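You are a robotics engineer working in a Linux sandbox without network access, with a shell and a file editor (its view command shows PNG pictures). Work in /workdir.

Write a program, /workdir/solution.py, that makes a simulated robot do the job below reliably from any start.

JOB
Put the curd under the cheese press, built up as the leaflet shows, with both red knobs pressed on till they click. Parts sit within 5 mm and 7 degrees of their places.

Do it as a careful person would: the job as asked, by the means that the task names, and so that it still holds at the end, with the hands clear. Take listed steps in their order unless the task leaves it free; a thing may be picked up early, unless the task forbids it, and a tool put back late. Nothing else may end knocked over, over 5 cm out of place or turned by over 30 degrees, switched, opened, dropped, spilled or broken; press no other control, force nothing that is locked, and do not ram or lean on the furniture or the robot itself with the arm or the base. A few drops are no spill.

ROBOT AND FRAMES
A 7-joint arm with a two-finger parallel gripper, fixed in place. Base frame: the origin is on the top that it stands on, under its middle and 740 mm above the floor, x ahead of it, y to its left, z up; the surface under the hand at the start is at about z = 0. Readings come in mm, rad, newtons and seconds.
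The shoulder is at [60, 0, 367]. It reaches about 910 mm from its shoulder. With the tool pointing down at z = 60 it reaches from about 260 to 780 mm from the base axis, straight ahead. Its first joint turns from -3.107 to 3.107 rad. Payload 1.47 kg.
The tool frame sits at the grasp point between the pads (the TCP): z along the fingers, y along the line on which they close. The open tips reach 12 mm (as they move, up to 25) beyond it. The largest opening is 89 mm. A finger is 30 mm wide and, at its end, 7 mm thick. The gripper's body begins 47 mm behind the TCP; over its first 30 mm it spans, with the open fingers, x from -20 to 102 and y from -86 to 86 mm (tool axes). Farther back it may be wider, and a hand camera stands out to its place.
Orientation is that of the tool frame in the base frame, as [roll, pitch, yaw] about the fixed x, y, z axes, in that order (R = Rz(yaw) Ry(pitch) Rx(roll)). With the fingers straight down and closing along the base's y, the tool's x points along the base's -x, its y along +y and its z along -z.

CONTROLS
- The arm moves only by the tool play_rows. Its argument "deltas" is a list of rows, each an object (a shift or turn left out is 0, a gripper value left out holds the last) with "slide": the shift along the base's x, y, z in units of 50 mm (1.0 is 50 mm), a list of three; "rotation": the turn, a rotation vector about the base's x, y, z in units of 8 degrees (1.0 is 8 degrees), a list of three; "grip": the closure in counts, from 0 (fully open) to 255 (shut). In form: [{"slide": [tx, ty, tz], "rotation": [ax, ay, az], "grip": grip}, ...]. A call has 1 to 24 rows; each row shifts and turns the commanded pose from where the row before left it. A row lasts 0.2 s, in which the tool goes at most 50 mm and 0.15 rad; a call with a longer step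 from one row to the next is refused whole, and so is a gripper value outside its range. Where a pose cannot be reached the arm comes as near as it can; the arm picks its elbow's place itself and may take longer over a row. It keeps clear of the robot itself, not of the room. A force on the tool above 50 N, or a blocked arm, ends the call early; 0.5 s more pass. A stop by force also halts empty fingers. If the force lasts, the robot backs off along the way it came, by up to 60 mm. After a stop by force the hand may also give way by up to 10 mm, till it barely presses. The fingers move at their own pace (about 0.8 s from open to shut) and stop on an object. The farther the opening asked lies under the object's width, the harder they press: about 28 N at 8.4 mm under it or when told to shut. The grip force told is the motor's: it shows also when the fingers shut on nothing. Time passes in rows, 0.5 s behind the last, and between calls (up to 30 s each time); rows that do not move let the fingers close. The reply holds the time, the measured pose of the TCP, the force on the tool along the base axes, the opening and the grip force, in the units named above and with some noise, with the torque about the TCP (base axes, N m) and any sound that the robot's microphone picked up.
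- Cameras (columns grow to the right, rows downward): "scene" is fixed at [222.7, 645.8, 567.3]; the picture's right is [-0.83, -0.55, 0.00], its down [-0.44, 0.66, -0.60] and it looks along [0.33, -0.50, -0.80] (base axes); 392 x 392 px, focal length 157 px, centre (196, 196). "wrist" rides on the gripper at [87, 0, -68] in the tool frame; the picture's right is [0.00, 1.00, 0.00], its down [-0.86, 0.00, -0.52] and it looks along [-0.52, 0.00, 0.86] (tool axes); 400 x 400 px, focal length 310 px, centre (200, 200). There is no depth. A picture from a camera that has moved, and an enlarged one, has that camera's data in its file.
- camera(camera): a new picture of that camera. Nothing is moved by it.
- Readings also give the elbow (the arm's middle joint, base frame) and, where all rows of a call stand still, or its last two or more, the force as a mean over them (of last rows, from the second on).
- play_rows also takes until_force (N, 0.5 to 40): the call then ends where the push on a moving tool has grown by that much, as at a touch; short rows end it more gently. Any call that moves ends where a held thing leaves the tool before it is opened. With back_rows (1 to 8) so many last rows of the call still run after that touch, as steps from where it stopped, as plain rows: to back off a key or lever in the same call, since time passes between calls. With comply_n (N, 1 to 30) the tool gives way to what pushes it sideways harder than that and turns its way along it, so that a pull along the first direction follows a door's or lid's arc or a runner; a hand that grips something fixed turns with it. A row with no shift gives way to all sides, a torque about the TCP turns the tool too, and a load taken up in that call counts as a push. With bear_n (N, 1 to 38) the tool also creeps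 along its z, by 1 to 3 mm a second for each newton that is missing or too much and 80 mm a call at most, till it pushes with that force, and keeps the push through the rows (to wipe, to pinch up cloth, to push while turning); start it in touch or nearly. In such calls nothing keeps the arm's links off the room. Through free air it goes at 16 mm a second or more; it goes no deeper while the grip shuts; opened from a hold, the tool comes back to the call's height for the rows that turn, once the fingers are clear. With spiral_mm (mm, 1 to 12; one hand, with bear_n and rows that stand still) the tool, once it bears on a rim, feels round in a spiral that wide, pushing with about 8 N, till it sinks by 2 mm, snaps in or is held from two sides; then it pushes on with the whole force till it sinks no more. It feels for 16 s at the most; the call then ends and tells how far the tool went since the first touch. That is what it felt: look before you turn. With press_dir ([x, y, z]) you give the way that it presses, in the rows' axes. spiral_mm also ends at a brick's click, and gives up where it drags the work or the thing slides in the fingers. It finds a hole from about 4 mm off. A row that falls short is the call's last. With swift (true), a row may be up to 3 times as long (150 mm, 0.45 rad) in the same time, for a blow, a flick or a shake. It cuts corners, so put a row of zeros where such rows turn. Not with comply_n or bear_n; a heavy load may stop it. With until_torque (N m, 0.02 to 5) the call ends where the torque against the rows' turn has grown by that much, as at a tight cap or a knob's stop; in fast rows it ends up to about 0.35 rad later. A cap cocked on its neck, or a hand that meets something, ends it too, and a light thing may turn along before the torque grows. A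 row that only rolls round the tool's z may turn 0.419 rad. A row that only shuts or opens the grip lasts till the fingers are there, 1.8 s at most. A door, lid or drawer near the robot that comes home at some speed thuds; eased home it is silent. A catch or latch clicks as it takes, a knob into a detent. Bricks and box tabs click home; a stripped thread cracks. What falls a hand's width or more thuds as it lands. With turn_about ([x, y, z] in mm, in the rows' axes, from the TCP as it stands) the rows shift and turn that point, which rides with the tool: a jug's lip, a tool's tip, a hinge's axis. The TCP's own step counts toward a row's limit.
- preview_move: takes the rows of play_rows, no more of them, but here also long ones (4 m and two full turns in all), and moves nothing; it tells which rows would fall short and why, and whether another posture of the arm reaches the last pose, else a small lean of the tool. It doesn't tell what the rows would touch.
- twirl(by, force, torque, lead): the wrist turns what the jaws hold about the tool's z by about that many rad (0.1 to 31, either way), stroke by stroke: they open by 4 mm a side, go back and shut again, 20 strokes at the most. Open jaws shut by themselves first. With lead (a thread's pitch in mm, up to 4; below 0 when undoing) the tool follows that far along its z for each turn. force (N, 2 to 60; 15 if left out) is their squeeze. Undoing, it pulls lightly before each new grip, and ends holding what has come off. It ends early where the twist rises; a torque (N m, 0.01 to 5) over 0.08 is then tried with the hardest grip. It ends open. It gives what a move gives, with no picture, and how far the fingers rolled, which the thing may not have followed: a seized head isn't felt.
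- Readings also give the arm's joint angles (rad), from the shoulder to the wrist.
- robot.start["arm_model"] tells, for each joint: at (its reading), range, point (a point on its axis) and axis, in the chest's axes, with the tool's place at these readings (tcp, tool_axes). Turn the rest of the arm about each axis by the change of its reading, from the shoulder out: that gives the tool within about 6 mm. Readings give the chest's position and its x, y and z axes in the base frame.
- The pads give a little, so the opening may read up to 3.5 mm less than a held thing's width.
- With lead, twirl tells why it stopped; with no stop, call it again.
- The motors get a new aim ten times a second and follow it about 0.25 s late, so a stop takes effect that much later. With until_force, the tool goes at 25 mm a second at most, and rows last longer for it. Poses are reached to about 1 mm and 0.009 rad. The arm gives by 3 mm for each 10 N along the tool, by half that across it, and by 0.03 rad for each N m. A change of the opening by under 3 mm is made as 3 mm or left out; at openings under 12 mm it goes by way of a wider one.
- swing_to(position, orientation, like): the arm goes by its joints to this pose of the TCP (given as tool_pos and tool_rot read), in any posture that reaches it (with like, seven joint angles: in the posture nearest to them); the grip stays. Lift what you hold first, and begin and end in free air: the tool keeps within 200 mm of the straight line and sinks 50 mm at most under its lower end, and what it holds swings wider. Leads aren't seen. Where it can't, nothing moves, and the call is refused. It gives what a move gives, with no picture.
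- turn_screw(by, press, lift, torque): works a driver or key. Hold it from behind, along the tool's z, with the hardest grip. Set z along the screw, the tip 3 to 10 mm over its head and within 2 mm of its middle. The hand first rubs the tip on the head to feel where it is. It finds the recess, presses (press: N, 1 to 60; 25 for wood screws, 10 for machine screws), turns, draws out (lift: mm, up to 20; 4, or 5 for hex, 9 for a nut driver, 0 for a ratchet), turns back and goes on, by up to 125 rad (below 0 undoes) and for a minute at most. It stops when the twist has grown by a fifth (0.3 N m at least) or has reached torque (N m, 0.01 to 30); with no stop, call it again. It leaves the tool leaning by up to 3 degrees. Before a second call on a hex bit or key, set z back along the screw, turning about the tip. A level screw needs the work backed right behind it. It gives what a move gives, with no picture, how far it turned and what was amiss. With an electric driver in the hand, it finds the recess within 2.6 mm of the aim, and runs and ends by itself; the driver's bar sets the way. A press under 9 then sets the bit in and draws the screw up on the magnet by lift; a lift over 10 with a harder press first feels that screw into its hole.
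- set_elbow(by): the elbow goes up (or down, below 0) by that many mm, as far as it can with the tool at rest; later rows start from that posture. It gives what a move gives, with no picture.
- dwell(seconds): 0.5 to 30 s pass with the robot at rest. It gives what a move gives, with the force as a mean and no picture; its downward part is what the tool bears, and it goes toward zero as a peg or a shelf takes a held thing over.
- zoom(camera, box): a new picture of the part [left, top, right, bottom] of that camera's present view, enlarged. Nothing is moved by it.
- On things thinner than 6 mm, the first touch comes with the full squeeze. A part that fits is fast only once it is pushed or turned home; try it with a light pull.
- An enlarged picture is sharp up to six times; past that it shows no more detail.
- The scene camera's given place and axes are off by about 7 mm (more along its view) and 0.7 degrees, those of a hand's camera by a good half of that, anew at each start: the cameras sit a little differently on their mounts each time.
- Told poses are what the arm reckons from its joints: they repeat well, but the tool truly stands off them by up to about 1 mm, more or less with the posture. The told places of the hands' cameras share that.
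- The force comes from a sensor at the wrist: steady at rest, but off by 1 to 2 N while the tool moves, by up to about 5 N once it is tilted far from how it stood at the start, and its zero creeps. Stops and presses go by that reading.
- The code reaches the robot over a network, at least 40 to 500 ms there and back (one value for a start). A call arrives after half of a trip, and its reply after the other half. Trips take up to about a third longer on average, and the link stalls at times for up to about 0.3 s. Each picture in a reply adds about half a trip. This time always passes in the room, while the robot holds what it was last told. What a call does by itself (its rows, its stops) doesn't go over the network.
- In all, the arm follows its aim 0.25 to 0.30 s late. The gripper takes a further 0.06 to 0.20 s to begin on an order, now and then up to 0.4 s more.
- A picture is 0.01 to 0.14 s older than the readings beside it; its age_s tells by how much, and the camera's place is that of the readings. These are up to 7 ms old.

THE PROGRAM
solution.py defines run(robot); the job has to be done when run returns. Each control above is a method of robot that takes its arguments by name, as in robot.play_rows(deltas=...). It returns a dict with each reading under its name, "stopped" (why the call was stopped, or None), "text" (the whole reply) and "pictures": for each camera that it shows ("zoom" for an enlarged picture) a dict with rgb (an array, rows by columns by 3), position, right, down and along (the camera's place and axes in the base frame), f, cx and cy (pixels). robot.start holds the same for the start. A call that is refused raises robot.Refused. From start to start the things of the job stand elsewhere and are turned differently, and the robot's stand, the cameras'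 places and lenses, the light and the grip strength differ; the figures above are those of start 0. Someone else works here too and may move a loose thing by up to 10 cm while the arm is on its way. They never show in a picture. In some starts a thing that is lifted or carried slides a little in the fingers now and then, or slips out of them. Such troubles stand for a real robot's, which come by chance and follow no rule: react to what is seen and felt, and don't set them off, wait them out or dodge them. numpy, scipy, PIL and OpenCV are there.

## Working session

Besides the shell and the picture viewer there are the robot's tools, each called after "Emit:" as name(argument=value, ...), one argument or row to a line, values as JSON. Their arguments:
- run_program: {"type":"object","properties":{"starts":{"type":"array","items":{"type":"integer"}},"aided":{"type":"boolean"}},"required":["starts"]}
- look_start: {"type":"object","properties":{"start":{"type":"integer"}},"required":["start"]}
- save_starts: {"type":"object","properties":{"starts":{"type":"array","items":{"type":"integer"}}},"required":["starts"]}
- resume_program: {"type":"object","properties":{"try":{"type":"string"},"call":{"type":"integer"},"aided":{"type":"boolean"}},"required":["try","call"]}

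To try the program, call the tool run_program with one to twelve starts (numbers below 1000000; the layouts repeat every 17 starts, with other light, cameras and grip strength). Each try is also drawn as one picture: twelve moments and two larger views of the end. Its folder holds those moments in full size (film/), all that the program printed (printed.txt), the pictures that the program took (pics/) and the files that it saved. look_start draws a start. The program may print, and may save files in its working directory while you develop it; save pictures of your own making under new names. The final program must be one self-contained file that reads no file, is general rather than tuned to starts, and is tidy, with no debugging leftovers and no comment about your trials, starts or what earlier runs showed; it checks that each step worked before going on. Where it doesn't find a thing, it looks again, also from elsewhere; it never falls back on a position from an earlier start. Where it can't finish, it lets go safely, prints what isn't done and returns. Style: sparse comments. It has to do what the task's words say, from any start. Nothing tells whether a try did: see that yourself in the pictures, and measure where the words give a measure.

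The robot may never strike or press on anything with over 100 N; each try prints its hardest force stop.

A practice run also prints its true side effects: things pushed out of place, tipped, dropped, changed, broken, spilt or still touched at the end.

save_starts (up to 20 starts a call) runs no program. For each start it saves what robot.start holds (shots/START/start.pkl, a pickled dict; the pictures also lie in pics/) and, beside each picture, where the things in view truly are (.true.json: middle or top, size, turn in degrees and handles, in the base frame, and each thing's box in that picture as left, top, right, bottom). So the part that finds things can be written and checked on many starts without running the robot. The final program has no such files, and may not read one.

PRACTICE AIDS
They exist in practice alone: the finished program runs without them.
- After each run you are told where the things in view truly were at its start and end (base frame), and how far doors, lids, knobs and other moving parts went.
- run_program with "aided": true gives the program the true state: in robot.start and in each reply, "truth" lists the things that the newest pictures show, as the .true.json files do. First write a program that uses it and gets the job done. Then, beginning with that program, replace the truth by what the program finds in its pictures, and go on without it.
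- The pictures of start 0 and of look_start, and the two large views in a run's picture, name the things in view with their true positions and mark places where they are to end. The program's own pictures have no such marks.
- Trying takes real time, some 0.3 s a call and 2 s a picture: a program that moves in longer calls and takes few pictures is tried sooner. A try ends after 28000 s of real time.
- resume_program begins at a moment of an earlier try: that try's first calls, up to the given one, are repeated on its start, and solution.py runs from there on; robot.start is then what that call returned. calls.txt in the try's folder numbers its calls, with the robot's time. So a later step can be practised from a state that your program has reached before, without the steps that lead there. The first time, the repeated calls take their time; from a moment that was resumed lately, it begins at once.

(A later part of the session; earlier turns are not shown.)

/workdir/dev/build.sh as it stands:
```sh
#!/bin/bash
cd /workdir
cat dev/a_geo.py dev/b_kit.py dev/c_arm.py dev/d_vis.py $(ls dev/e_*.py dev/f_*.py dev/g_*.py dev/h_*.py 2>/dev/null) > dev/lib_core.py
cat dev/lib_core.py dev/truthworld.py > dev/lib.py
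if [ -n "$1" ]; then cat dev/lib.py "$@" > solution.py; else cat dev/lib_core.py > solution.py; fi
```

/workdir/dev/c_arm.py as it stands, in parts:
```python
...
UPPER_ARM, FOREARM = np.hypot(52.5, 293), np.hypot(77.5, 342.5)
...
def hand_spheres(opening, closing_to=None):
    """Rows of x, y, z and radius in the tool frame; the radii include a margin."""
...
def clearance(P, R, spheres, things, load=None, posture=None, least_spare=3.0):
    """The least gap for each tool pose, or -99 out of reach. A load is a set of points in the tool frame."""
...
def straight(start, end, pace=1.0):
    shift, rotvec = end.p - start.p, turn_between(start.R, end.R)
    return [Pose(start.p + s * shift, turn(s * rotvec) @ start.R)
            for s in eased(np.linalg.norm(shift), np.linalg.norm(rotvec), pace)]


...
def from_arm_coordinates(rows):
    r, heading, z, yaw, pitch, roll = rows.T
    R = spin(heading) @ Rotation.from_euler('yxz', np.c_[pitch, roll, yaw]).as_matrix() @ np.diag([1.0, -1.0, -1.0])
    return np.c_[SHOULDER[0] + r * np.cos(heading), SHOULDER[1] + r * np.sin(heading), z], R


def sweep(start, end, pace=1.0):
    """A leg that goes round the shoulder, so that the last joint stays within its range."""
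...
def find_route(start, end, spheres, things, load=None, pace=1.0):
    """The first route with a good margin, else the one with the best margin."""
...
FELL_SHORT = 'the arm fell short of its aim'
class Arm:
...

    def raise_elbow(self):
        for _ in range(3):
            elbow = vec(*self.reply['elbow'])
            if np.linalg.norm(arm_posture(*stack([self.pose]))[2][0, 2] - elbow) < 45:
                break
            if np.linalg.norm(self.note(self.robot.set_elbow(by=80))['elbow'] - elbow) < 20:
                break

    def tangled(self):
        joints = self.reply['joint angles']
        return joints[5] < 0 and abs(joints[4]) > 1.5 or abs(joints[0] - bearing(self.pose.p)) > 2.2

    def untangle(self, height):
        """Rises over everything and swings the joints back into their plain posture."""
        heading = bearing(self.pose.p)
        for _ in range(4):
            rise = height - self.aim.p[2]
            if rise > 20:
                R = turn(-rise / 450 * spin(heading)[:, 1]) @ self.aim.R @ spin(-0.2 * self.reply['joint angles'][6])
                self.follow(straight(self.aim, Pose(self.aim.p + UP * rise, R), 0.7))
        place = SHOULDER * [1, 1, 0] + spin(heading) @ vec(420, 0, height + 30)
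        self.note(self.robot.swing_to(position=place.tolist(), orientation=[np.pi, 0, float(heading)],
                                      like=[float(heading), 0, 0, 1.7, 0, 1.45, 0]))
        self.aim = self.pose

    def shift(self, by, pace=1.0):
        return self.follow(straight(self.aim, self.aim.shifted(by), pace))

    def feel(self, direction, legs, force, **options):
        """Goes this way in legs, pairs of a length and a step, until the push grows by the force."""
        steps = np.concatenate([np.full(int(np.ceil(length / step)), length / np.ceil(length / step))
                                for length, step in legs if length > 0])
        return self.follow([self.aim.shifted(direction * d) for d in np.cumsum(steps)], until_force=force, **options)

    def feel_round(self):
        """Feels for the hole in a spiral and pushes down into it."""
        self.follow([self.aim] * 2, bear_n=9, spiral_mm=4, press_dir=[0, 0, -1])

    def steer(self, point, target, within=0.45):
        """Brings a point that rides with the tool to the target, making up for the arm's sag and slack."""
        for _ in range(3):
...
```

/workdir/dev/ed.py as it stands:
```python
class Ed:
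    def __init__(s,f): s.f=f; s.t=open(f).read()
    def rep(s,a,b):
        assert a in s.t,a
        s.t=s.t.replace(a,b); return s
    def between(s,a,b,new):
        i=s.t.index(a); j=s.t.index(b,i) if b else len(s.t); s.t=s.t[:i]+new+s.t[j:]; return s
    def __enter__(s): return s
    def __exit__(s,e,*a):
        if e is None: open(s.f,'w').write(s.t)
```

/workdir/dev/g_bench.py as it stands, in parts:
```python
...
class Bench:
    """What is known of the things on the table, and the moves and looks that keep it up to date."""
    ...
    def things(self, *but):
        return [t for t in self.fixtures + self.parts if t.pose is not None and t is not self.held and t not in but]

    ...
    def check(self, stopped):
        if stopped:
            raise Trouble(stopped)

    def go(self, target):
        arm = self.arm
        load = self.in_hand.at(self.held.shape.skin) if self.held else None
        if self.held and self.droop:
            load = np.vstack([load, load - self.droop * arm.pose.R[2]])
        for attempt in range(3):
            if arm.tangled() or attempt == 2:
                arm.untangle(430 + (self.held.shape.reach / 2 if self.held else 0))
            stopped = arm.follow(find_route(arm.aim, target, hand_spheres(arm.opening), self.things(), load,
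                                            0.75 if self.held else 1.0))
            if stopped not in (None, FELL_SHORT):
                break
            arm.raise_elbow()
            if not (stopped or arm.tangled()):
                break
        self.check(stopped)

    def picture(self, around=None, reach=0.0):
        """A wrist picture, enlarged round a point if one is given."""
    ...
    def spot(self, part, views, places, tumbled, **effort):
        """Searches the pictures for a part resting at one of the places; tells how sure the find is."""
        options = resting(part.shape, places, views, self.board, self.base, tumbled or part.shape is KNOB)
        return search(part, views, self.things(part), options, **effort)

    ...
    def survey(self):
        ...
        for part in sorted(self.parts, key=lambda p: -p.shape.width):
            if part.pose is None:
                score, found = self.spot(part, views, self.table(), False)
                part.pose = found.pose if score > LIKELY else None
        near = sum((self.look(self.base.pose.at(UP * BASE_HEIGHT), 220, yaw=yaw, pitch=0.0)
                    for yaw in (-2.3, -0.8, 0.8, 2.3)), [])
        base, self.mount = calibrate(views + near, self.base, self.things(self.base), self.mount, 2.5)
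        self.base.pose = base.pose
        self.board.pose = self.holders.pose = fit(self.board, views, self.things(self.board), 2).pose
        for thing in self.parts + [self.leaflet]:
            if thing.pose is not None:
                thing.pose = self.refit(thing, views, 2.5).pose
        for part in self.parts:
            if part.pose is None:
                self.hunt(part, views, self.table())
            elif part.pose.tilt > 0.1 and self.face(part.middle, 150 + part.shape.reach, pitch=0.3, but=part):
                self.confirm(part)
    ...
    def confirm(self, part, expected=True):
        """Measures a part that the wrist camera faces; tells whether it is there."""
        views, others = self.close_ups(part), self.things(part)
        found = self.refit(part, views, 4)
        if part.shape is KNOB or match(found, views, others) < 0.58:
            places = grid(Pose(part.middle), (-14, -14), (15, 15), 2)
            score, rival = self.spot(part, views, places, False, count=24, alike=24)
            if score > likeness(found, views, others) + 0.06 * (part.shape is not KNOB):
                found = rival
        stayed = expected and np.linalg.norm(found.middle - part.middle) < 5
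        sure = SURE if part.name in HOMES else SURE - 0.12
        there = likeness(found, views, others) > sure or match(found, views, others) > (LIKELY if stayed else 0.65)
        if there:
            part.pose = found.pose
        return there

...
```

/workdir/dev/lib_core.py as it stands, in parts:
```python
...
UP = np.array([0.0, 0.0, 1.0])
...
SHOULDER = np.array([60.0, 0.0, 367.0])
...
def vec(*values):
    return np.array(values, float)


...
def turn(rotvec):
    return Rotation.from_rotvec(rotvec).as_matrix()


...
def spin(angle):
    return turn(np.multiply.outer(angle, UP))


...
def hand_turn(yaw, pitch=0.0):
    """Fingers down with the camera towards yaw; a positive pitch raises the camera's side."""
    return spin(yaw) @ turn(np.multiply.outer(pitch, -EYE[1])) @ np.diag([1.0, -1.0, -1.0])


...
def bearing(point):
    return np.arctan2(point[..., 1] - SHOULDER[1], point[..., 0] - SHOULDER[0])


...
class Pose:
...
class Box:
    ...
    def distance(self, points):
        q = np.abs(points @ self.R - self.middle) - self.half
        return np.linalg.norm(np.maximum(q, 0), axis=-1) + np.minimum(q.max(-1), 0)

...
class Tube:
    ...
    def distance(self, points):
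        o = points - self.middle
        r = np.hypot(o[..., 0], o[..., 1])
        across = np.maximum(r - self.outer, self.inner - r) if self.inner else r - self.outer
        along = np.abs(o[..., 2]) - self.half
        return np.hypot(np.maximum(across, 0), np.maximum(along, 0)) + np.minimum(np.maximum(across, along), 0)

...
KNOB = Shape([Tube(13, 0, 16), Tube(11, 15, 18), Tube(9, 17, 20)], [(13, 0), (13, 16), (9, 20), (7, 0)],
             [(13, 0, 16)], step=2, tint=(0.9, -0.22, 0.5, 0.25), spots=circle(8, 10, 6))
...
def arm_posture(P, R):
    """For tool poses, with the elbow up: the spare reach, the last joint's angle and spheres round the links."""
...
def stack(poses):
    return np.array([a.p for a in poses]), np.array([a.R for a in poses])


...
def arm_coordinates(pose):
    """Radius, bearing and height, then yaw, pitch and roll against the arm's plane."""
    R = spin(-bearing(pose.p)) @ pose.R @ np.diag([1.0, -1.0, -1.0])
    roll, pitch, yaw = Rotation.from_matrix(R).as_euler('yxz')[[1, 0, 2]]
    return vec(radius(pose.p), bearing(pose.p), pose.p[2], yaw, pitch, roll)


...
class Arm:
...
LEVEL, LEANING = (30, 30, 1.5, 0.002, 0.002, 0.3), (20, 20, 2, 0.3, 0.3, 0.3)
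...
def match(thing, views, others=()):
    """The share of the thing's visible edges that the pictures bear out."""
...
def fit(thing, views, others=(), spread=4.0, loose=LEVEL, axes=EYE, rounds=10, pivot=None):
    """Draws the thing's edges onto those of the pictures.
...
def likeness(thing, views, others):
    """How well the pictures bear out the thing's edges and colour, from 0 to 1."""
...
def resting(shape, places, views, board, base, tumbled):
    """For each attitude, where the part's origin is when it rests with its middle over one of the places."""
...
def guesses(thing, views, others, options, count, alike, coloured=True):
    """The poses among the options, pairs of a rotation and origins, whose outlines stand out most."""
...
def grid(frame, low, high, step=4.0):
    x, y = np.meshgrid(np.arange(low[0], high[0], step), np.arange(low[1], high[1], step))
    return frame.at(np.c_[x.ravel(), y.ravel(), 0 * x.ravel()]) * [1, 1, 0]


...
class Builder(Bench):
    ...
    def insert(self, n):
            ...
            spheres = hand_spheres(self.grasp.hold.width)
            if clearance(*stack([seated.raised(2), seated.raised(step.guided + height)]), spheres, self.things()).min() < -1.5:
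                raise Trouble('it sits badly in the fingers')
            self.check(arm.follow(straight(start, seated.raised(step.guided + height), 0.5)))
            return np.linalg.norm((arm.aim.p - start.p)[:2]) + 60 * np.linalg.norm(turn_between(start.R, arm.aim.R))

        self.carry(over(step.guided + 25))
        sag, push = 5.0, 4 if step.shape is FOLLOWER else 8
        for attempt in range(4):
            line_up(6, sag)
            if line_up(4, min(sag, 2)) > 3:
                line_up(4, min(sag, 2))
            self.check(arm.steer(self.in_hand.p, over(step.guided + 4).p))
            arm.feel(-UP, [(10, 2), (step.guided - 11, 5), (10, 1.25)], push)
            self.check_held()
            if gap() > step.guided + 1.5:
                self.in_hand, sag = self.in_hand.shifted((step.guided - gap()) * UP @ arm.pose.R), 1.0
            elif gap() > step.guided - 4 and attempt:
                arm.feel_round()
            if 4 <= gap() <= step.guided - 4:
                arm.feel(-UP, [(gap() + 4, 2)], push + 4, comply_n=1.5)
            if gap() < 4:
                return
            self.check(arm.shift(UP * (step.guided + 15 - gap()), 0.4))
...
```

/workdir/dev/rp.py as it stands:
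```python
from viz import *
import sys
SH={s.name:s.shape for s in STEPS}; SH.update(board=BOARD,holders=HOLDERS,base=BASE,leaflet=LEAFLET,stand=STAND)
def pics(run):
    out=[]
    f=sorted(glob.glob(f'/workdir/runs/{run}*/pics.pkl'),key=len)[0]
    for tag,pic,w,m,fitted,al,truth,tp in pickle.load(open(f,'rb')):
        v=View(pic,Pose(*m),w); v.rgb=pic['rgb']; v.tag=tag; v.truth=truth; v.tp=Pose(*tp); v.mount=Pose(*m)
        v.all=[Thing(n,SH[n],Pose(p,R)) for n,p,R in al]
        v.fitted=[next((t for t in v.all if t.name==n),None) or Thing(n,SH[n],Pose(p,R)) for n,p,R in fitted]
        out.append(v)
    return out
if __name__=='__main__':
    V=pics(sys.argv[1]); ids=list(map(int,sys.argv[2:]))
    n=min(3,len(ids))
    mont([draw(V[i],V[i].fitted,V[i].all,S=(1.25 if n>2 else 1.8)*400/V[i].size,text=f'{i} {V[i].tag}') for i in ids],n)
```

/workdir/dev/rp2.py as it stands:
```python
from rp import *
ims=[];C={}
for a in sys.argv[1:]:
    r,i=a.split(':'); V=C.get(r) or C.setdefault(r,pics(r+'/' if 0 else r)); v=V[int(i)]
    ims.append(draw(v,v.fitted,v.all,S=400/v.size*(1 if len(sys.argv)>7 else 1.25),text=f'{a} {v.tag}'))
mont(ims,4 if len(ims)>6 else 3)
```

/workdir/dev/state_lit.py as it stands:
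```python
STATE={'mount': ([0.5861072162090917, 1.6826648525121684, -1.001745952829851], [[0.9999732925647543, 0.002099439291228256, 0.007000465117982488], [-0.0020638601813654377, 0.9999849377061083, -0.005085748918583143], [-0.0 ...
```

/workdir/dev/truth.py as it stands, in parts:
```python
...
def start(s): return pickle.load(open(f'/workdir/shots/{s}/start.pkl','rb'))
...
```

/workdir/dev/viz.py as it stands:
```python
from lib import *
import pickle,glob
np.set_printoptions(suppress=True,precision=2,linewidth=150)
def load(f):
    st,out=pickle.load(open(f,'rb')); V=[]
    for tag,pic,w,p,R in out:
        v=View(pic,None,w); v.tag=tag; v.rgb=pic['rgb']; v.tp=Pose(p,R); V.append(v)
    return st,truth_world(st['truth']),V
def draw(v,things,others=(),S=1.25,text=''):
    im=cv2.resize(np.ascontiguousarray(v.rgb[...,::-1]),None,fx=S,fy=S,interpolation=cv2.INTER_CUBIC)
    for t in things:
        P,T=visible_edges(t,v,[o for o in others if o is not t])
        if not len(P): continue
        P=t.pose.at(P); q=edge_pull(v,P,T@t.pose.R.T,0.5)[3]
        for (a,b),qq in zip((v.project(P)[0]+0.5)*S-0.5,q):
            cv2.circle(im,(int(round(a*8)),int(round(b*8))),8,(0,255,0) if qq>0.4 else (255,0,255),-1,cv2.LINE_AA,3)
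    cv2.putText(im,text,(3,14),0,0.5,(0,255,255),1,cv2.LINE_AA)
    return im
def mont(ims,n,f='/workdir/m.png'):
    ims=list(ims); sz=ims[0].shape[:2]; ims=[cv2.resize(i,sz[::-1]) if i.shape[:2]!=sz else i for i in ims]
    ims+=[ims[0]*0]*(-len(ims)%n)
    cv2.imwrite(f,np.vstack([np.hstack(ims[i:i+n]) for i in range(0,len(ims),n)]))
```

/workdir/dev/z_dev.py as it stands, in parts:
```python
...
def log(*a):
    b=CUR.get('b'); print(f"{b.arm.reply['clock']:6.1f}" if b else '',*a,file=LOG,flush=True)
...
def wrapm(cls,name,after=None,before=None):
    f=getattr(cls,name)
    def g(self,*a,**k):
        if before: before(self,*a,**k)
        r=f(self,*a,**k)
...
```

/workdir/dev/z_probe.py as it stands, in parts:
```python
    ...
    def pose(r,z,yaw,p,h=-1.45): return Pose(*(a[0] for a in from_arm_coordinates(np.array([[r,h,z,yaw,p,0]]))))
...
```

```bash
cd /workdir/dev; python rp2.py 020_start35:55 020_start35:56 020_start35:58 020_start35:60 020_start35:66 020_start35:70; sed -n 296,312p ../runs/020_start50/calls.txt; ls ../runs/020_start50/film; python - <<'E'
import pickle
s=pickle.load(open('/workdir/shots/0/start.pkl','rb'))
for j in s['arm_model']['joints'] if 'joints' in s['arm_model'] else [s['arm_model']]: print(j)
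E
```

```text
296 629.2 s play_rows
297 633.7 s play_rows
298 635.2 s play_rows
299 635.6 s zoom
300 641.9 s play_rows
301 647.7 s play_rows
302 649.1 s set_elbow
303 649.5 s zoom
304 652.3 s play_rows
305 658.5 s play_rows
306 664.3 s play_rows
307 666.9 s play_rows
308 673.6 s play_rows
309 679.5 s play_rows
310 682.5 s play_rows
311 682.9 s zoom
312 685.2 s play_rows
00_0s.png
01_28s.png
02_84s.png
03_124s.png
04_163s.png
05_206s.png
06_263s.png
07_331s.png
08_412s.png
09_540s.png
10_674s.png
11_788s.png
{'at': [0.87755, -0.16633, 0.09721, 2.12983, 0.01745, 1.1774, -2.17538], 'range': [[-3.05433, 3.05433], [-2.02458, 2.05949], [-3.05433, 3.05433], [-0.05236, 3.15905], [-3.05433, 3.05433], [-1.65806, 3.10669], [-3.05433, 3.05433]], 'point': [[60.0, 0.0, 0.0], [60.0, 0.0, 0.0], [29.0, -37.3, 289.0], [58.0, 5.6, 297.6], [253.4, 291.2, 238.0], [253.4, 291.2, 238.0], [296.6, 353.7, 141.0]], 'axis': [[0.0, 0.0, 1.0], [-0.7692, 0.639, 0.0], [-0.1058, -0.1274, 0.9862], [-0.8268, 0.5623, -0.0161], [0.5246, 0.7602, -0.3832], [-0.8231, 0.5679, 0.0001], [0.0, 0.0002, -1.0]], 'slides': [False, False, False, False, False, False, False], 'tcp': [296.6, 353.8, -8.8], 'tool_axes': [[-1.0, -0.0006, 0.0], [-0.0006, 1.0, 0.0002], [0.0, 0.0002, -1.0]]}
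```

View /workdir/m.png

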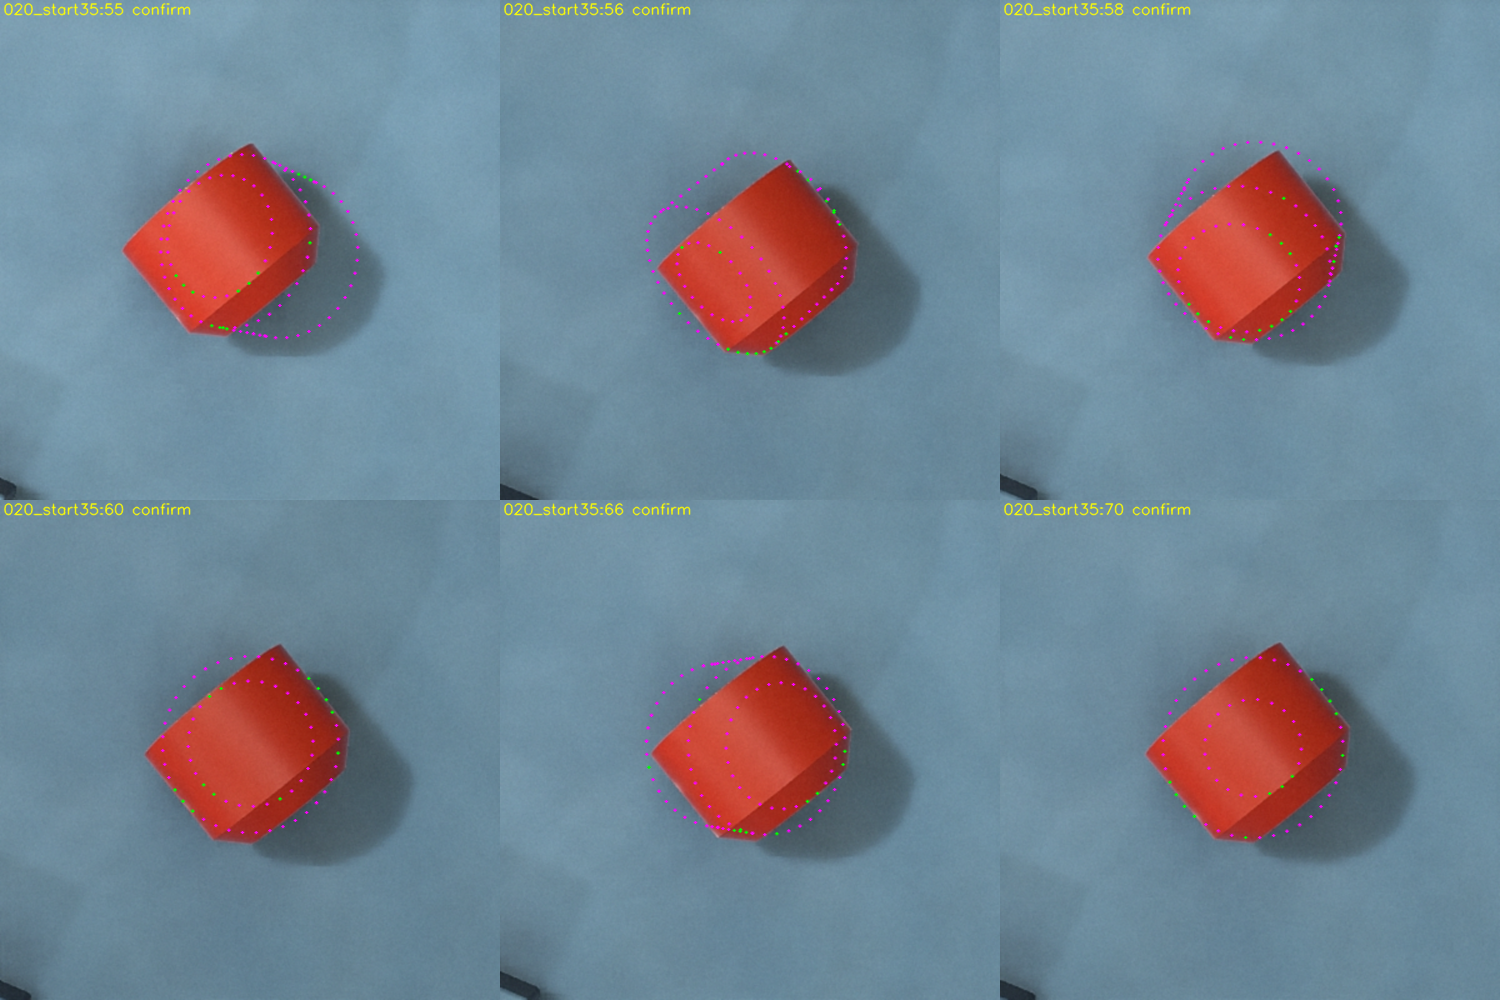

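```bash
cd /workdir/dev; cat > t_k2.py <<'E'
from rp import *
V=pics('020_start35'); v=V[60]; part=v.fitted[0]; W=[t for t in v.all if t is not part]; board=W[1]; base=W[3]
print([t for t in v.truth if 'knob' in t['name']], part.middle, v.f, v.size)
places=grid(Pose(part.middle),(-14,-14),(15,15),2)
opts=list(resting(KNOB,places,[v],board,base,True)); print(len(opts),[(round(np.degrees(np.arccos(R[2,2]))),len(o)) for R,o in opts if len(o)][:24])
G=guesses(part,[v],W,opts,24,24)
for g in G:
    f=fit(g,[v],W,3,LEANING,rounds=8); print(g.middle,np.degrees(g.pose.tilt).round(),f.middle,round(likeness(f,[v],W),2),round(match(f,[v],W),2))
L=[(R,o) for R,o in opts if abs(R[2,2])<0.01]
G=guesses(part,[v],W,L,24,24); print(len(L),len(G))
for g in G:
    f=fit(g,[v],W,3,LEANING,rounds=8); print(g.middle,g.pose.axis,f.middle,round(likeness(f,[v],W),2),round(match(f,[v],W),2))
G=guesses(part,[v],[],L,24,24); print(len(L),len(G)); print([(t.name,t.distance(part.middle).round()) for t in W if t.distance(part.middle)<30])
E
python t_k2.py
```

```text
[{'name': 'rod end knob', 'centre': [313.0, 627.0, 24.0], 'size': [26.0, 26.0, 20.0], 'yaw': 67.0, 'tilt': 0, 'foot_top_z': [14.0, 34.0]}, {'name': 'rod end knob', 'centre': [430.0, 642.0, 27.0], 'size': [26.0, 26.0, 20.0], 'yaw': -28.0, 'tilt': 90, 'foot_top_z': [9.0, 45.0]}] [430.67 643.01  21.52] 860.2 400
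72 [(0, 89), (180, 89), (90, 89), (90, 89), (90, 89), (90, 89), (90, 89), (90, 89), (90, 89), (90, 89), (90, 89), (90, 89), (90, 89), (90, 89), (90, 89), (90, 89), (90, 89), (90, 89), (90, 89), (90, 89), (134, 89), (134, 89), (134, 89), (134, 89)]
[430.67 639.01  27.35] 37.0 [429.92 638.86  27.42] 0.23 0.23
[430.67 643.01  21.64] 0.0 [431.18 643.58  21.5 ] 0.25 0.25
[430.67 643.01  27.35] 37.0 [431.27 644.27  27.44] 0.29 0.29
[430.67 639.01  27.35] 37.0 [429.44 638.7   27.44] 0.26 0.26
[430.67 643.01  25.11] 134.0 [431.21 643.94  25.29] 0.25 0.25
[430.67 643.01  27.35] 37.0 [430.58 643.59  27.4 ] 0.23 0.23
[430.67 643.01  27.35] 37.0 [430.32 642.35  27.16] 0.21 0.21
[430.67 645.01  27.35] 37.0 [430.06 645.03  27.74] 0.25 0.25
[430.67 643.01  27.35] 37.0 [430.76 644.2   27.27] 0.28 0.28
[430.67 643.01  21.64] 180.0 [429.76 642.28  21.74] 0.23 0.23
[430.67 641.01  27.35] 37.0 [429.73 639.26  27.63] 0.2 0.2
[432.67 643.01  27.35] 37.0 [432.68 643.22  27.27] 0.28 0.28
[432.67 643.01  25.11] 134.0 [432.84 643.15  25.03] 0.28 0.28
[430.67 641.01  27.35] 37.0 [430.07 640.63  26.8 ] 0.22 0.22
[430.67 643.01  27.35] 37.0 [429.94 642.71  27.32] 0.19 0.19
[428.67 641.01  27.35] 37.0 [428.7  639.73  27.33] 0.25 0.25
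[430.67 643.01  25.11] 134.0 [430.35 642.12  25.11] 0.2 0.2
[430.67 645.01  27.35] 37.0 [431.45 644.45  27.33] 0.28 0.28
[430.67 643.01  27.35] 37.0 [430.06 644.    27.32] 0.19 0.19
[430.67 643.01  25.11] 134.0 [432.13 643.18  25.04] 0.25 0.25
[430.67 643.01  25.11] 134.0 [432.03 642.22  25.03] 0.18 0.18
[430.67 643.01  25.11] 134.0 [430.54 643.04  24.81] 0.28 0.28
[430.67 643.01  25.11] 134.0 [430.03 642.28  25.26] 0.17 0.17
[430.67 637.01  25.11] 134.0 [429.51 636.16  25.32] 0.27 0.27
18 18
[430.67 641.01  24.45] [-0.42 -0.91  0.  ] [429.87 641.82  24.83] 0.62 0.62
[428.67 643.01  24.45] [ 0.99 -0.11  0.  ] [429.99 641.94  24.46] 0.18 0.18
[426.67 641.01  24.45] [ 0.89 -0.46  0.  ] [426.59 641.52  24.01] 0.31 0.31
[430.67 645.01  24.45] [0.55 0.84 0.  ] [431.6  645.13  24.81] 0.59 0.59
[424.67 643.01  24.45] [-0.95  0.32  0.  ] [427.14 643.96  24.5 ] 0.17 0.17
[430.67 643.01  24.45] [ 0.67 -0.74  0.  ] [430.62 642.51  24.46] 0.14 0.14
[426.67 643.01  24.45] [-1.   -0.04  0.  ] [427.24 642.59  24.3 ] 0.13 0.13
[428.67 645.01  24.45] [-0.49  0.87  0.  ] [428.49 645.01  24.54] 0.11 0.11
[428.67 649.01  24.45] [-0.77  0.64  0.  ] [428.41 646.48  24.28] 0.19 0.19
[424.67 639.01  24.45] [-0.92 -0.4   0.  ] [424.91 639.4   24.5 ] 0.1 0.1
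[430.67 643.01  24.45] [0.21 0.98 0.  ] [431.59 645.13  24.79] 0.59 0.59
[426.67 641.01  24.45] [-0.71 -0.7   0.  ] [429.7  641.52  24.84] 0.62 0.62
[430.67 639.01  24.45] [ 0.36 -0.93  0.  ] [430.21 639.69  24.48] 0.1 0.1
[426.67 643.01  24.45] [0.97 0.26 0.  ] [426.72 641.37  24.61] 0.18 0.18
[430.67 639.01  24.45] [-0.06 -1.    0.  ] [429.88 641.83  24.81] 0.63 0.63
[430.67 643.01  24.45] [0.81 0.58 0.  ] [431.5  641.75  24.45] 0.17 0.17
[430.67 641.01  24.45] [-0.15  0.99  0.  ] [429.3  641.87  24.59] 0.08 0.08
[430.67 639.01  24.45] [ 0. -1.  0.] [430.12 641.27  24.5 ] 0.14 0.14
18 18
[('board', np.float64(10.0))]
```

```bash
cd /workdir/dev; grep "hardest" ../runs/020_start50/log.txt | head -1 | cut -c1-300; grep -n "survey" ../runs/020_start50/log.txt | cut -c1-300; sed -n 1,30p ../runs/020_start50/printed.txt | cut -c1-300; cat mkstate.py; cat z_probe.py | head -30
```

```text
 664.3    # 307 play_rows stopped in row 8: the arm was blocked {'hardest press of base, t': '45 N', 'stops so far': 1} F [0.3, 0.0, -1.3] w 36.8
1:  84.1 survey mount [ 0.4 -1.7  6.6] [] [('first knob', [253.0, 33.0, 27.0], 0), ('second knob', [-160.0, 37.0, 26.0], 0)]
done 13 [(2, 'the fingers met something'), (12, 'stopped in row 8: the arm was blocked; t')]
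off 1 1 2 2 1 1 1 1 1 1 0 1 1 clicks 2
import pickle,glob,sys
st=pickle.load(open(glob.glob(f'/workdir/runs/{sys.argv[1]}*/states.pkl')[0],'rb'))
if len(sys.argv)>2: open('/workdir/dev/state_lit.py','w').write(f'STATE={st[int(sys.argv[2])]!r}\n')
else: print({k:v['done'] for k,v in st.items()})

import pickle
def run(robot):
    np.set_printoptions(precision=2,suppress=True,linewidth=200)
    b=Bench(robot); arm=b.arm; b.rise(); rng=np.random.default_rng(1); D=[]
    def pose(r,z,yaw,p,h=-1.45): return Pose(*(a[0] for a in from_arm_coordinates(np.array([[r,h,z,yaw,p,0]]))))
    def move(t):
        rows=sweep(arm.aim,t); tr=[]
        for i in range(0,len(rows),4):
            st=arm.follow(rows[i:i+4]); tr.append((arm.pose.p,arm.pose.R,arm.reply['joint angles'],arm.reply['elbow']))
            if st: break
        D.append((st,tr)); return st
    print(robot.start['arm_model'])
    arm.follow(sweep(arm.aim,pose(450,420,0,0))); arm.raise_elbow(); n=0
    for k in range(110):
        yaw=rng.uniform(-2.3,2.3); p=rng.uniform(-1.05,0.5) if k%3 else 0.0
        t=pose(rng.uniform(430,650),rng.uniform(60,130),yaw,p)
        st=move(t); arm.raise_elbow(); q=np.array(arm.reply['joint angles'])
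        if st and st!=FELL_SHORT: print(k,st); break
        if st or (p==0 and (abs(q[4])>1.6 or abs(wrap(q[0]+1.45))>1.5)):
            n+=1; s2=arm.shift(UP*(430-arm.aim.p[2])); q2=np.array(arm.reply['joint angles']); z=arm.pose.p[2]; t0=arm.reply['clock']
            h=pose(400,450,0,0)
            try:
                rep=arm.note(robot.swing_to(position=h.p.tolist(),orientation=Rotation.from_matrix(h.R).as_euler('xyz').tolist(),like=[-1.45,0,0,1.6,0,1.5,0])); arm.aim=arm.pose
                print(k,bool(st),q,'up',bool(s2),round(z),'->',np.array(rep['joint angles']),rep['stopped'],round(rep['clock']-t0,1),np.linalg.norm(arm.pose.p-h.p).round(1))
            except robot.Refused as e: print(k,bool(st),q,'up',bool(s2),round(z),'refused',str(e)[:200])
            D.append(('reset',[]))
    pickle.dump(D,open('probe.pkl','wb'))
```

View /workdir/runs/020_start50/film/10_674s.png

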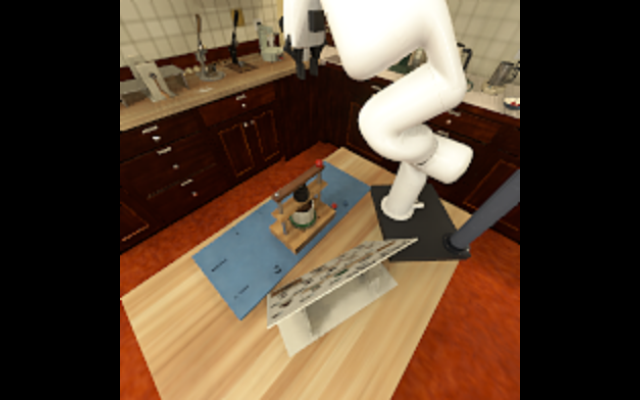

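```bash
cd /workdir/dev; python mkstate.py 020_start50 299; cat > z_trace.py <<'E'
_f=Arm.follow
def follow(s,poses,**o):
    if o or len(poses)<8: return _f(s,poses,**o)
    for i in range(0,len(poses),4):
        st=_f(s,poses[i:i+4]); m=arm_posture(*stack([s.pose]))
        log('     j',np.round(s.reply['joint angles'],2).tolist(),'p',s.pose.p.round(),'ac',np.round(arm_coordinates(s.pose)[3:],2).tolist(),'elbow',np.round(s.reply['elbow']),m[2][0,2].round(),'spare',m[0].round(),st)
        if st: raise SystemError
    return None
Arm.follow=follow
wrapm(Builder,'pick',lambda *a:1/0)
E
./build.sh dev/state_lit.py dev/z_dev.py dev/z_trace.py
```

```text
(no output)
```

Emit:
resume_program(
  try="runs/020_start50",
  call=299,
  aided=true,
)

```text
start 50: the program ran to its end; ended at 706 s after 42 calls; force stops 0; side effects: press knob0 is still touched; picture: runs/021_start50/film.png
truly, at the start (base frame, mm): cheese press base middle [440.0, 14.0, 42.0], turned 47.0 degrees; guide rod middle [252.0, -90.0, 143.0], turned 47.0 degrees; guide rod middle [534.0, 208.0, 143.0], turned 47.0 degrees; whey dish middle [186.0, -144.0, 24.0], turned 55.0 degrees; draining rack middle [265.0, -284.0, 27.0], turned -144.0 degrees; curd hoop middle [354.0, -163.0, 52.0], turned -42.0 degrees; press follower middle [475.0, -207.0, 44.0], turned -24.0 degrees; pressing bar middle [700.0, 230.0, 62.0], turned 137.0 degrees; large iron weight middle [698.0, 126.0, 25.0], turned 162.0 degrees; medium iron weight middle [540.0, -134.0, 23.0], turned 176.0 degrees; small iron weight middle [616.0, 167.0, 22.0], turned 101.0 degrees; top tie bar middle [681.0, -7.0, 31.0], turned 47.0 degrees; rod end knob middle [303.0, -76.0, 24.0], turned -20.0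 degrees; rod end knob middle [590.0, 221.0, 24.0], turned 27.0 degrees; dairy board middle [484.0, -27.0, 17.0], turned 47.0 degrees
truly, at the end (base frame, mm): cheese press base middle [440.0, 14.0, 42.0], turned 47.0 degrees; guide rod middle [375.0, -55.0, 164.0], turned 62.0 degrees; guide rod middle [506.0, 83.0, 164.0], turned 33.0 degrees; whey dish middle [440.0, 15.0, 69.0], turned 105.0 degrees; draining rack middle [441.0, 15.0, 76.0], turned 47.0 degrees; curd hoop middle [441.0, 13.0, 114.0], turned -42.0 degrees; press follower middle [442.0, 14.0, 151.0], turned 5.0 degrees; pressing bar middle [441.0, 15.0, 219.0], turned 46.0 degrees; large iron weight middle [441.0, 15.0, 208.0], turned 138.0 degrees; medium iron weight middle [441.0, 15.0, 228.0], turned -165.0 degrees; small iron weight middle [441.0, 15.0, 245.0], turned 87.0 degrees; top tie bar middle [440.0, 14.0, 274.0], turned 46.0 degrees; rod end knob middle [303.0, -76.0, 54.0], turned -20.0 degrees; rod end knob middle [375.0, -55.0, 291.0], turned -65.0 degrees; dairy board middle [484.0, -27.0, 17.0], turned 47.0 degrees; cheese press leaflet middle [334.0, 283.0, 133.0], turned 34.0 degrees
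FAILED at 12 ZeroDivisionError('division by zero') None
off 1 1 2 2 1 1 1 1 1 1 0 1 clicks 0
```

```bash
cd /workdir/dev; cut -c1-210 ../runs/021_start50/log.txt | head -50; python - <<'E'
import pickle
L=pickle.load(open('layouts.pkl','rb'));print([t for t in L[16] if 'leaf' in t['name']])
from state_lit import STATE
import numpy as np
print([(n,np.round(p),np.degrees(np.arctan2(R[1][0],R[0][0]))) for n,p,R in STATE['things'] if n=='leaflet'])
E
```

```text
 635.6 PICK second knob #0
 638.5      j [-0.19, -0.51, 0.01, 2.04, 0.01, 1.61, 1.0] p [374. -54. 493.] ac [-1.01, -0.0, 0.0] elbow [-35.  19. 649.] [-35.  16. 648.] spare [37.] None
 640.2      j [-0.2, -0.36, 0.02, 1.6, 0.0, 1.91, 1.0] p [375. -55. 600.] ac [-1.01, -0.0, 0.0] elbow [  7.  11. 660.] [  6.   9. 660.] spare [52.] None
 642.0      j [-0.2, -0.17, 0.02, 1.42, 0.0, 1.89, 1.0] p [435. -65. 600.] ac [-1.01, -0.0, -0.0] elbow [ 64.   0. 665.] [ 64.  -1. 665.] spare [71.] None
 643.7      j [-0.18, -0.19, -0.03, 1.45, -0.02, 1.86, 0.61] p [430. -85. 600.] ac [-0.6, -0.03, 0.0] elbow [ 55.  -1. 665.] [ 56.   1. 665.] spare [69.] None
 645.4      j [-0.15, -0.24, -0.11, 1.51, -0.03, 1.8, 0.07] p [ 423. -111.  599.] ac [-0.04, -0.08, 0.0] elbow [ 39.  -3. 664.] [ 42.   6. 664.] spare [64.] None
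 647.2      j [-0.11, -0.28, -0.22, 1.55, -0.0, 1.76, -0.49] p [ 414. -137.  600.] ac [0.53, -0.12, -0.0] elbow [ 27.  -8. 663.] [ 34.  11. 663.] spare [61.] None
 649.0      j [-0.07, -0.26, -0.37, 1.52, 0.05, 1.79, -1.06] p [ 403. -164.  600.] ac [1.09, -0.17, -0.0] elbow [ 30. -17. 663.] [ 44.  10. 664.] spare [64.] None
 650.7      j [-0.04, -0.21, -0.48, 1.44, 0.11, 1.87, -1.48] p [ 394. -182.  600.] ac [1.5, -0.2, -0.0] elbow [ 45. -24. 663.] [ 60.  -0. 665.] spare [70.] None
 652.5      j [-0.08, -0.48, -0.44, 2.02, 0.06, 1.53, -1.48] p [ 368. -167.  486.] ac [1.5, -0.27, -0.01] elbow [-34. -15. 649.] [  5.  44. 656.] spare [46.] None
 654.2      j [-0.13, -0.63, -0.54, 2.57, 0.06, 1.13, -1.61] p [ 331. -147.  326.] ac [1.49, -0.37, -0.0] elbow [-79.  -9. 630.] [-15.  70. 646.] spare [35.] None
 656.0      j [0.01, -0.43, -0.88, 2.91, 0.21, 0.63, -1.98] p [ 294. -126.  166.] ac [1.49, -0.46, -0.0] elbow [-31. -41. 648.] [ 38.  21. 663.] spare [16.] None
 657.9      j [0.92, -0.22, -1.75, 2.91, 0.71, 0.42, -2.51] p [ 277. -118.   92.] ac [1.5, -0.5, -0.0] elbow [ 56. -90. 651.] [107. -45. 658.] spare [17.] None
 659.4   confirm True pic0 like 0.91 err[ 0.8  0.  -0.4] tilt 0.0/0
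 665.1      j [1.3, 0.45, -2.05, 2.85, 1.08, 1.03, -2.66] p [ 286. -122.  151.] ac [1.5, -0.48, -0.0] elbow [133.  90. 641.] [ 48.  12. 664.] spare [13.] None
 666.9      j [1.4, 0.79, -2.33, 2.57, 0.86, 1.5, -2.37] p [ 326. -144.  299.] ac [1.5, -0.38, -0.0] elbow [128. 173. 599.] [-13.  69. 647.] spare [36.] None
 668.8      j [1.33, 0.7, -2.39, 2.09, 0.69, 1.75, -2.15] p [ 365. -166.  447.] ac [1.5, -0.27, -0.0] elbow [133. 146. 616.] [  0.  49. 655.] spare [44.] None
 670.6      j [1.22, 0.51, -2.28, 1.63, 0.58, 1.92, -1.96] p [ 394. -181.  552.] ac [1.49, -0.2, -0.0] elbow [136.  92. 640.] [ 41.  14. 664.] spare [62.] None
 672.3      j [1.17, 0.63, -2.31, 1.67, 0.65, 1.91, -1.69] p [ 397. -177.  551.] ac [1.14, -0.16, -0.0] elbow [152. 117. 625.] [ 29.  21. 662.] spare [57.] None
 674.1      j [1.08, 0.77, -2.31, 1.68, 0.7, 1.94, -1.27] p [ 400. -171.  552.] ac [0.64, -0.11, -0.0] elbow [178. 139. 602.] [ 23.  21. 662.] spare [56.] None
 675.9      j [0.97, 0.86, -2.29, 1.63, 0.73, 2.02, -0.84] p [ 402. -166.  551.] ac [0.14, -0.05, 0.0] elbow [204. 142. 585.] [ 31.  14. 663.] spare [59.] None
 677.6      j [0.85, 0.92, -2.29, 1.56, 0.79, 2.13, -0.41] p [ 405. -159.  551.] ac [-0.35, 0.0, 0.0] elbow [230. 134. 571.] [ 42.   8. 664.] spare [63.] None
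 679.3      j [0.74, 0.97, -2.29, 1.5, 0.86, 2.26, 0.03] p [ 408. -154.  551.] ac [-0.85, 0.06, -0.01] elbow [251. 120. 561.] [ 53.   3. 665.] spare [67.] None
 681.0      j [0.69, 0.99, -2.32, 1.5, 0.93, 2.32, 0.35] p [ 410. -149.  551.] ac [-1.2, 0.1, 0.0] elbow [259. 114. 557.] [ 51.   5. 664.] spare [66.] None
 682.9      j [0.82, 1.25, -2.32, 1.95, 0.94, 2.22, 0.19] p [ 381. -136.  445.] ac [-1.2, 0.14, -0.0] elbow [270. 169. 494.] [  6.  29. 658.] spare [49.] None
 684.6      j [0.99, 1.51, -2.14, 2.43, 1.09, 2.08, 0.07] p [ 340. -120.  296.] ac [-1.2, 0.2, -0.0] elbow [257. 218. 414.] [-12.  42. 653.] spare [42.] None
 686.4      j [1.14, 1.63, -1.77, 2.71, 1.42, 1.97, 0.03] p [ 305. -104.  161.] ac [-1.2, 0.26, -0.0] elbow [229. 245. 359.] [ 39.  13. 664.] spare [21.] None
 688.1      j [1.16, 1.64, -1.63, 2.74, 1.55, 1.92, 0.04] p [ 303. -103.  124.] ac [-1.21, 0.26, -0.0] elbow [224. 248. 350.] [ 77. -10. 664.] spare [19.] None
 692.6   confirm True pic1 like 0.82 err[ 0.2 -0.7 -0.8] tilt 0.0/0
 698.3   steer 2 [ 0.1  0.3 -1. ] rot [ 0.1 -0.1 -0.5]
 704.9   picked #39 direct=True cost 11 pitch -15 aside 0 width 25.2 force [ 0.  -0.4 -1.6]
 704.9 Traceback (most recent call last):
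  File "solution.py", line 1779, in run
    try: b.build(); print('done',b.done,CUR.get('tr'))
         ~~~~~~~^^
  File "solution.py", line 1668, in build
    self.fit_part(self.done)
    ~~~~~~~~~~~~~^^^^^^^^^^^
  File "solution.py", line 1608, in fit_part
    if self.pick(n, True):
       ~~~~~~~~~^^^^^^^^^
  File "solution.py", line 1742, in g
    if after: after(self,r,*a,**k)
              ~~~~~^^^^^^^^^^^^^^^
  File "solution.py", line 1809, in <lambda>
    wrapm(Builder,'pick',lambda *a:1/0)
                                   ~^~
ZeroDivisionError: division by zero

 704.9 off 1 1 2 2 1 1 1 1 1 1 0 1
[{'name': 'cheese press leaflet', 'centre': [347.0, 284.0, 133.0], 'size': [420.0, 193.0, 265.0], 'yaw': 37.0, 'tilt': 0, 'foot_top_z': [0.0, 265.0]}]
[('leaflet', array([405., 207.,  -0.]), np.float64(37.26793900616696))]
```

```bash
cd /workdir/dev; cat > /tmp/e2.py <<'E'
from ed import Ed
with Ed('c_arm.py') as e:
    e.between("    def raise_elbow(self):","    def shift(self, by","""    def raise_elbow(self):
        \"\"\"Brings the elbow back over the line from the shoulder to the wrist.\"\"\"
        for _ in range(3):
            joints, elbow = self.reply['joint angles'], vec(*self.reply['elbow'])
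            if UPPER_ARM * abs(np.sin(joints[1]) * np.sin(joints[2])) < 30:
                break
            if np.linalg.norm(self.note(self.robot.set_elbow(by=80))['elbow'] - elbow) < 20:
                break

    def tangled(self):
        joints = self.reply['joint angles']
        return joints[5] < 0 and abs(joints[4]) > 1.5 or abs(joints[2]) > 1.7

    def travel(self, route):
        \"\"\"Follows a route in stretches, since the elbow drifts aside on long ones.\"\"\"
        tangled = self.tangled()
        for first in range(0, len(route), 6):
            stopped = self.follow(route[first:first + 6])
            if stopped:
                return stopped
            self.raise_elbow()
            if self.tangled() and not tangled:
                return FELL_SHORT
        return None

    def untangle(self, height):
        \"\"\"Rises over everything and swings the joints back into their plain posture.\"\"\"
        heading = float(bearing(self.pose.p))
        for _ in range(4):
            rise = height - self.aim.p[2]
            if rise > 20:
                R = turn(-rise / 450 * spin(heading)[:, 1]) @ self.aim.R @ spin(-0.2 * self.reply['joint angles'][6])
                self.travel(straight(self.aim, Pose(self.aim.p + UP * rise, R), 0.7))
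        for reach in (420, 470, 380, 520):
            plain = Pose(SHOULDER * [1, 1, 0] + spin(heading) @ vec(reach, 0, height + 30), hand_turn(heading))
            try:
                self.note(self.robot.swing_to(position=plain.p.tolist(), orientation=[np.pi, 0, heading],
                                              like=[heading, 0, 0, 1.7, 0, 1.45, 0]))
                self.aim = self.pose
                return
            except self.robot.Refused:
                self.travel(sweep(self.aim, plain, 0.7))

""")
with Ed('g_bench.py') as e:
    e.between("        for attempt in range(3):\n            if arm.tangled() or","        self.check(stopped)\n\n    def picture","""        for attempt in range(4):
            if arm.tangled() or attempt == 2:
                arm.untangle(430 + (self.held.shape.reach / 2 if self.held else 0))
            stopped = arm.travel(find_route(arm.aim, target, hand_spheres(arm.opening), self.things(), load,
                                            0.75 if self.held else 1.0))
            if stopped != FELL_SHORT:
                break
""")
    e.rep("self.board.pose = self.holders.pose = fit(self.board, views, self.things(self.board), 2).pose",
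          "board = fit(self.board, views, self.things(self.board), 2, (30, 30, 0.01, 1e-4, 1e-4, 0.3))\n        self.board.pose = self.holders.pose = board.pose")
    e.rep("score, rival = self.spot(part, views, places, False, count=24, alike=24)",
          "score, rival = self.spot(part, views, places, not expected or part.pose.tilt > 0.8, count=80, alike=80)")
E
PYTHONPATH=. python /tmp/e2.py
cat > z_probe2.py <<'E'
import pickle
def run(robot):
    np.set_printoptions(precision=2,suppress=True,linewidth=200)
    b=Bench(robot); arm=b.arm; b.rise(); rng=np.random.default_rng(2); D=[]; C={'e':0,'u':0}
    _n=Arm.note
    def note(s,rep):
        r=_n(s,rep); m=arm_posture(*stack([s.pose])); D.append((rep['joint angles'],np.linalg.norm(m[2][0,2]-rep['elbow']),rep['elbow'][2]-m[2][0,2,2])); return r
    Arm.note=note
    _u=Arm.untangle
    def un(s,h):
        q=np.array(s.reply['joint angles']); _u(s,h); print('  untangle',q,'->',np.array(s.reply['joint angles']))
    Arm.untangle=un
    def pose(r,z,yaw,p,h): return Pose(*(a[0] for a in from_arm_coordinates(np.array([[r,h,z,yaw,p,0]]))))
    b.go(pose(450,420,0,0,0.8)); b.go(pose(450,420,0,0,-1.2)); out=[]
    for k in range(70):
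        while True:
            t=pose(rng.uniform(230,520) if k%4 else rng.uniform(450,680),rng.choice([rng.uniform(90,160),rng.uniform(300,600)]),rng.uniform(-2.3,2.3),rng.uniform(-0.75,0.5),rng.uniform(-1.6,-0.5))
            if clearance(*stack([t]),hand_spheres(88),b.things())[0]>15: break
        n=len(D)
        try: b.go(t)
        except Trouble as e: print(k,e); continue
        out.append((max(abs(d[0][2]) for d in D[n:]),max(d[1] for d in D[n:]),min(d[2] for d in D[n:]),D[-1][0][2],D[-1][1],len(D)-n))
    out=np.array(out); print(np.percentile(np.abs(out),[50,75,90,100],axis=0)); print(out[out[:,1]>90]); pickle.dump(D,open('probe.pkl','wb'))
E
./build.sh dev/z_probe2.py
```

```text
(no output)
```

Emit:
run_program(
  starts=[0],
  aided=true,
)

```text
start 0: the program ran to its end; ended at 711 s after 409 calls; force stops 0; side effects: none; picture: runs/022_start0/film.png
truly, at the start (base frame, mm): cheese press base middle [378.0, 384.0, 42.0], turned 90.0 degrees; guide rod middle [312.0, 180.0, 143.0], turned 90.0 degrees; guide rod middle [315.0, 590.0, 143.0], turned 90.0 degrees; whey dish middle [270.0, 74.0, 23.0], turned 80.0 degrees; draining rack middle [574.0, 68.0, 27.0], turned -1.0 degrees; curd hoop middle [409.0, 93.0, 52.0], turned 3.0 degrees; press follower middle [523.0, 292.0, 44.0], turned -105.0 degrees; pressing bar middle [421.0, 719.0, 62.0], turned 180.0 degrees; large iron weight middle [492.0, 628.0, 25.0], turned 90.0 degrees; medium iron weight middle [492.0, 543.0, 23.0], turned 90.0 degrees; small iron weight middle [301.0, 645.0, 22.0], turned 142.0 degrees; top tie bar middle [569.0, 533.0, 31.0], turned 90.0 degrees; rod end knob middle [328.0, 540.0, 24.0], turned 178.0 degrees; rod end knob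 middle [515.0, 427.0, 24.0], turned 159.0 degrees; cheese press leaflet middle [132.0, 395.0, 133.0], turned 89.0 degrees; dairy board middle [438.0, 384.0, 17.0], turned 90.0 degrees
truly, at the end (base frame, mm): cheese press base middle [378.0, 384.0, 42.0], turned 90.0 degrees; guide rod middle [312.0, 180.0, 143.0], turned 90.0 degrees; guide rod middle [315.0, 590.0, 143.0], turned 90.0 degrees; whey dish middle [270.0, 74.0, 23.0], turned 80.0 degrees; draining rack middle [574.0, 68.0, 27.0], turned -1.0 degrees; curd hoop middle [409.0, 93.0, 52.0], turned 3.0 degrees; press follower middle [523.0, 292.0, 44.0], turned -105.0 degrees; pressing bar middle [421.0, 719.0, 62.0], turned 180.0 degrees; large iron weight middle [492.0, 628.0, 25.0], turned 90.0 degrees; medium iron weight middle [492.0, 543.0, 23.0], turned 90.0 degrees; small iron weight middle [301.0, 645.0, 22.0], turned 142.0 degrees; top tie bar middle [569.0, 533.0, 31.0], turned 90.0 degrees; rod end knob middle [328.0, 540.0, 24.0], turned 178.0 degrees; rod end knob middle [515.0, 427.0, 24.0], turned 159.0 degrees
  untangle [-0.77  0.08 -0.09  2.36 -1.86 -0.3   1.5 ] -> [-0.5  -0.2  -0.05  1.87 -0.01  1.47  0.01]
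  untangle [ 0.5  -0.07 -2.09  2.8   1.33  0.62 -2.61] -> [-1.2  -0.19 -0.07  1.86 -0.02  1.47  0.01]
  untangle [ 0.44 -0.09 -2.03  2.8   1.32  0.6  -2.63] -> [-1.23 -0.19 -0.05  1.86 -0.01  1.47  0.01]
  untangle [ 0.18 -0.19 -1.78  2.81  1.26  0.51 -2.6 ] -> [-1.25 -0.19 -0.03  1.87 -0.01  1.47  0.01]
33 the arm fell short of its aim
  untangle [ 0.59 -0.08 -2.18  2.79  1.33  0.62 -2.64] -> [-1.23 -0.19 -0.05  1.86 -0.01  1.47  0.01]
  untangle [-2.67 -0.26  1.83  2.57 -0.23  0.15  0.9 ] -> [-0.92 -0.19  0.    1.86  0.    1.47 -0.  ]
[[  0.33  24.27   1.08   0.15   9.26   4.  ]
 [  0.51  49.32   5.54   0.31  20.02   6.  ]
 [  0.72  89.86  12.59   0.38  30.56  10.  ]
 [  3.04 236.01  89.68   0.72  49.3   15.  ]]
[[  0.73 116.72 -21.05  -0.06   7.7    7.  ]
 [  0.63  99.93 -19.47  -0.05   7.63  10.  ]
 [  0.62 107.85 -16.12   0.4   28.66   5.  ]
 [  3.04 128.23 -23.63   0.63  27.52  12.  ]
 [  1.83 236.01 -89.68  -0.01   2.3   15.  ]
 [  1.16 118.44 -19.57   0.13   7.34  12.  ]
 [  0.64 108.9  -22.01  -0.24  35.92   9.  ]]
```

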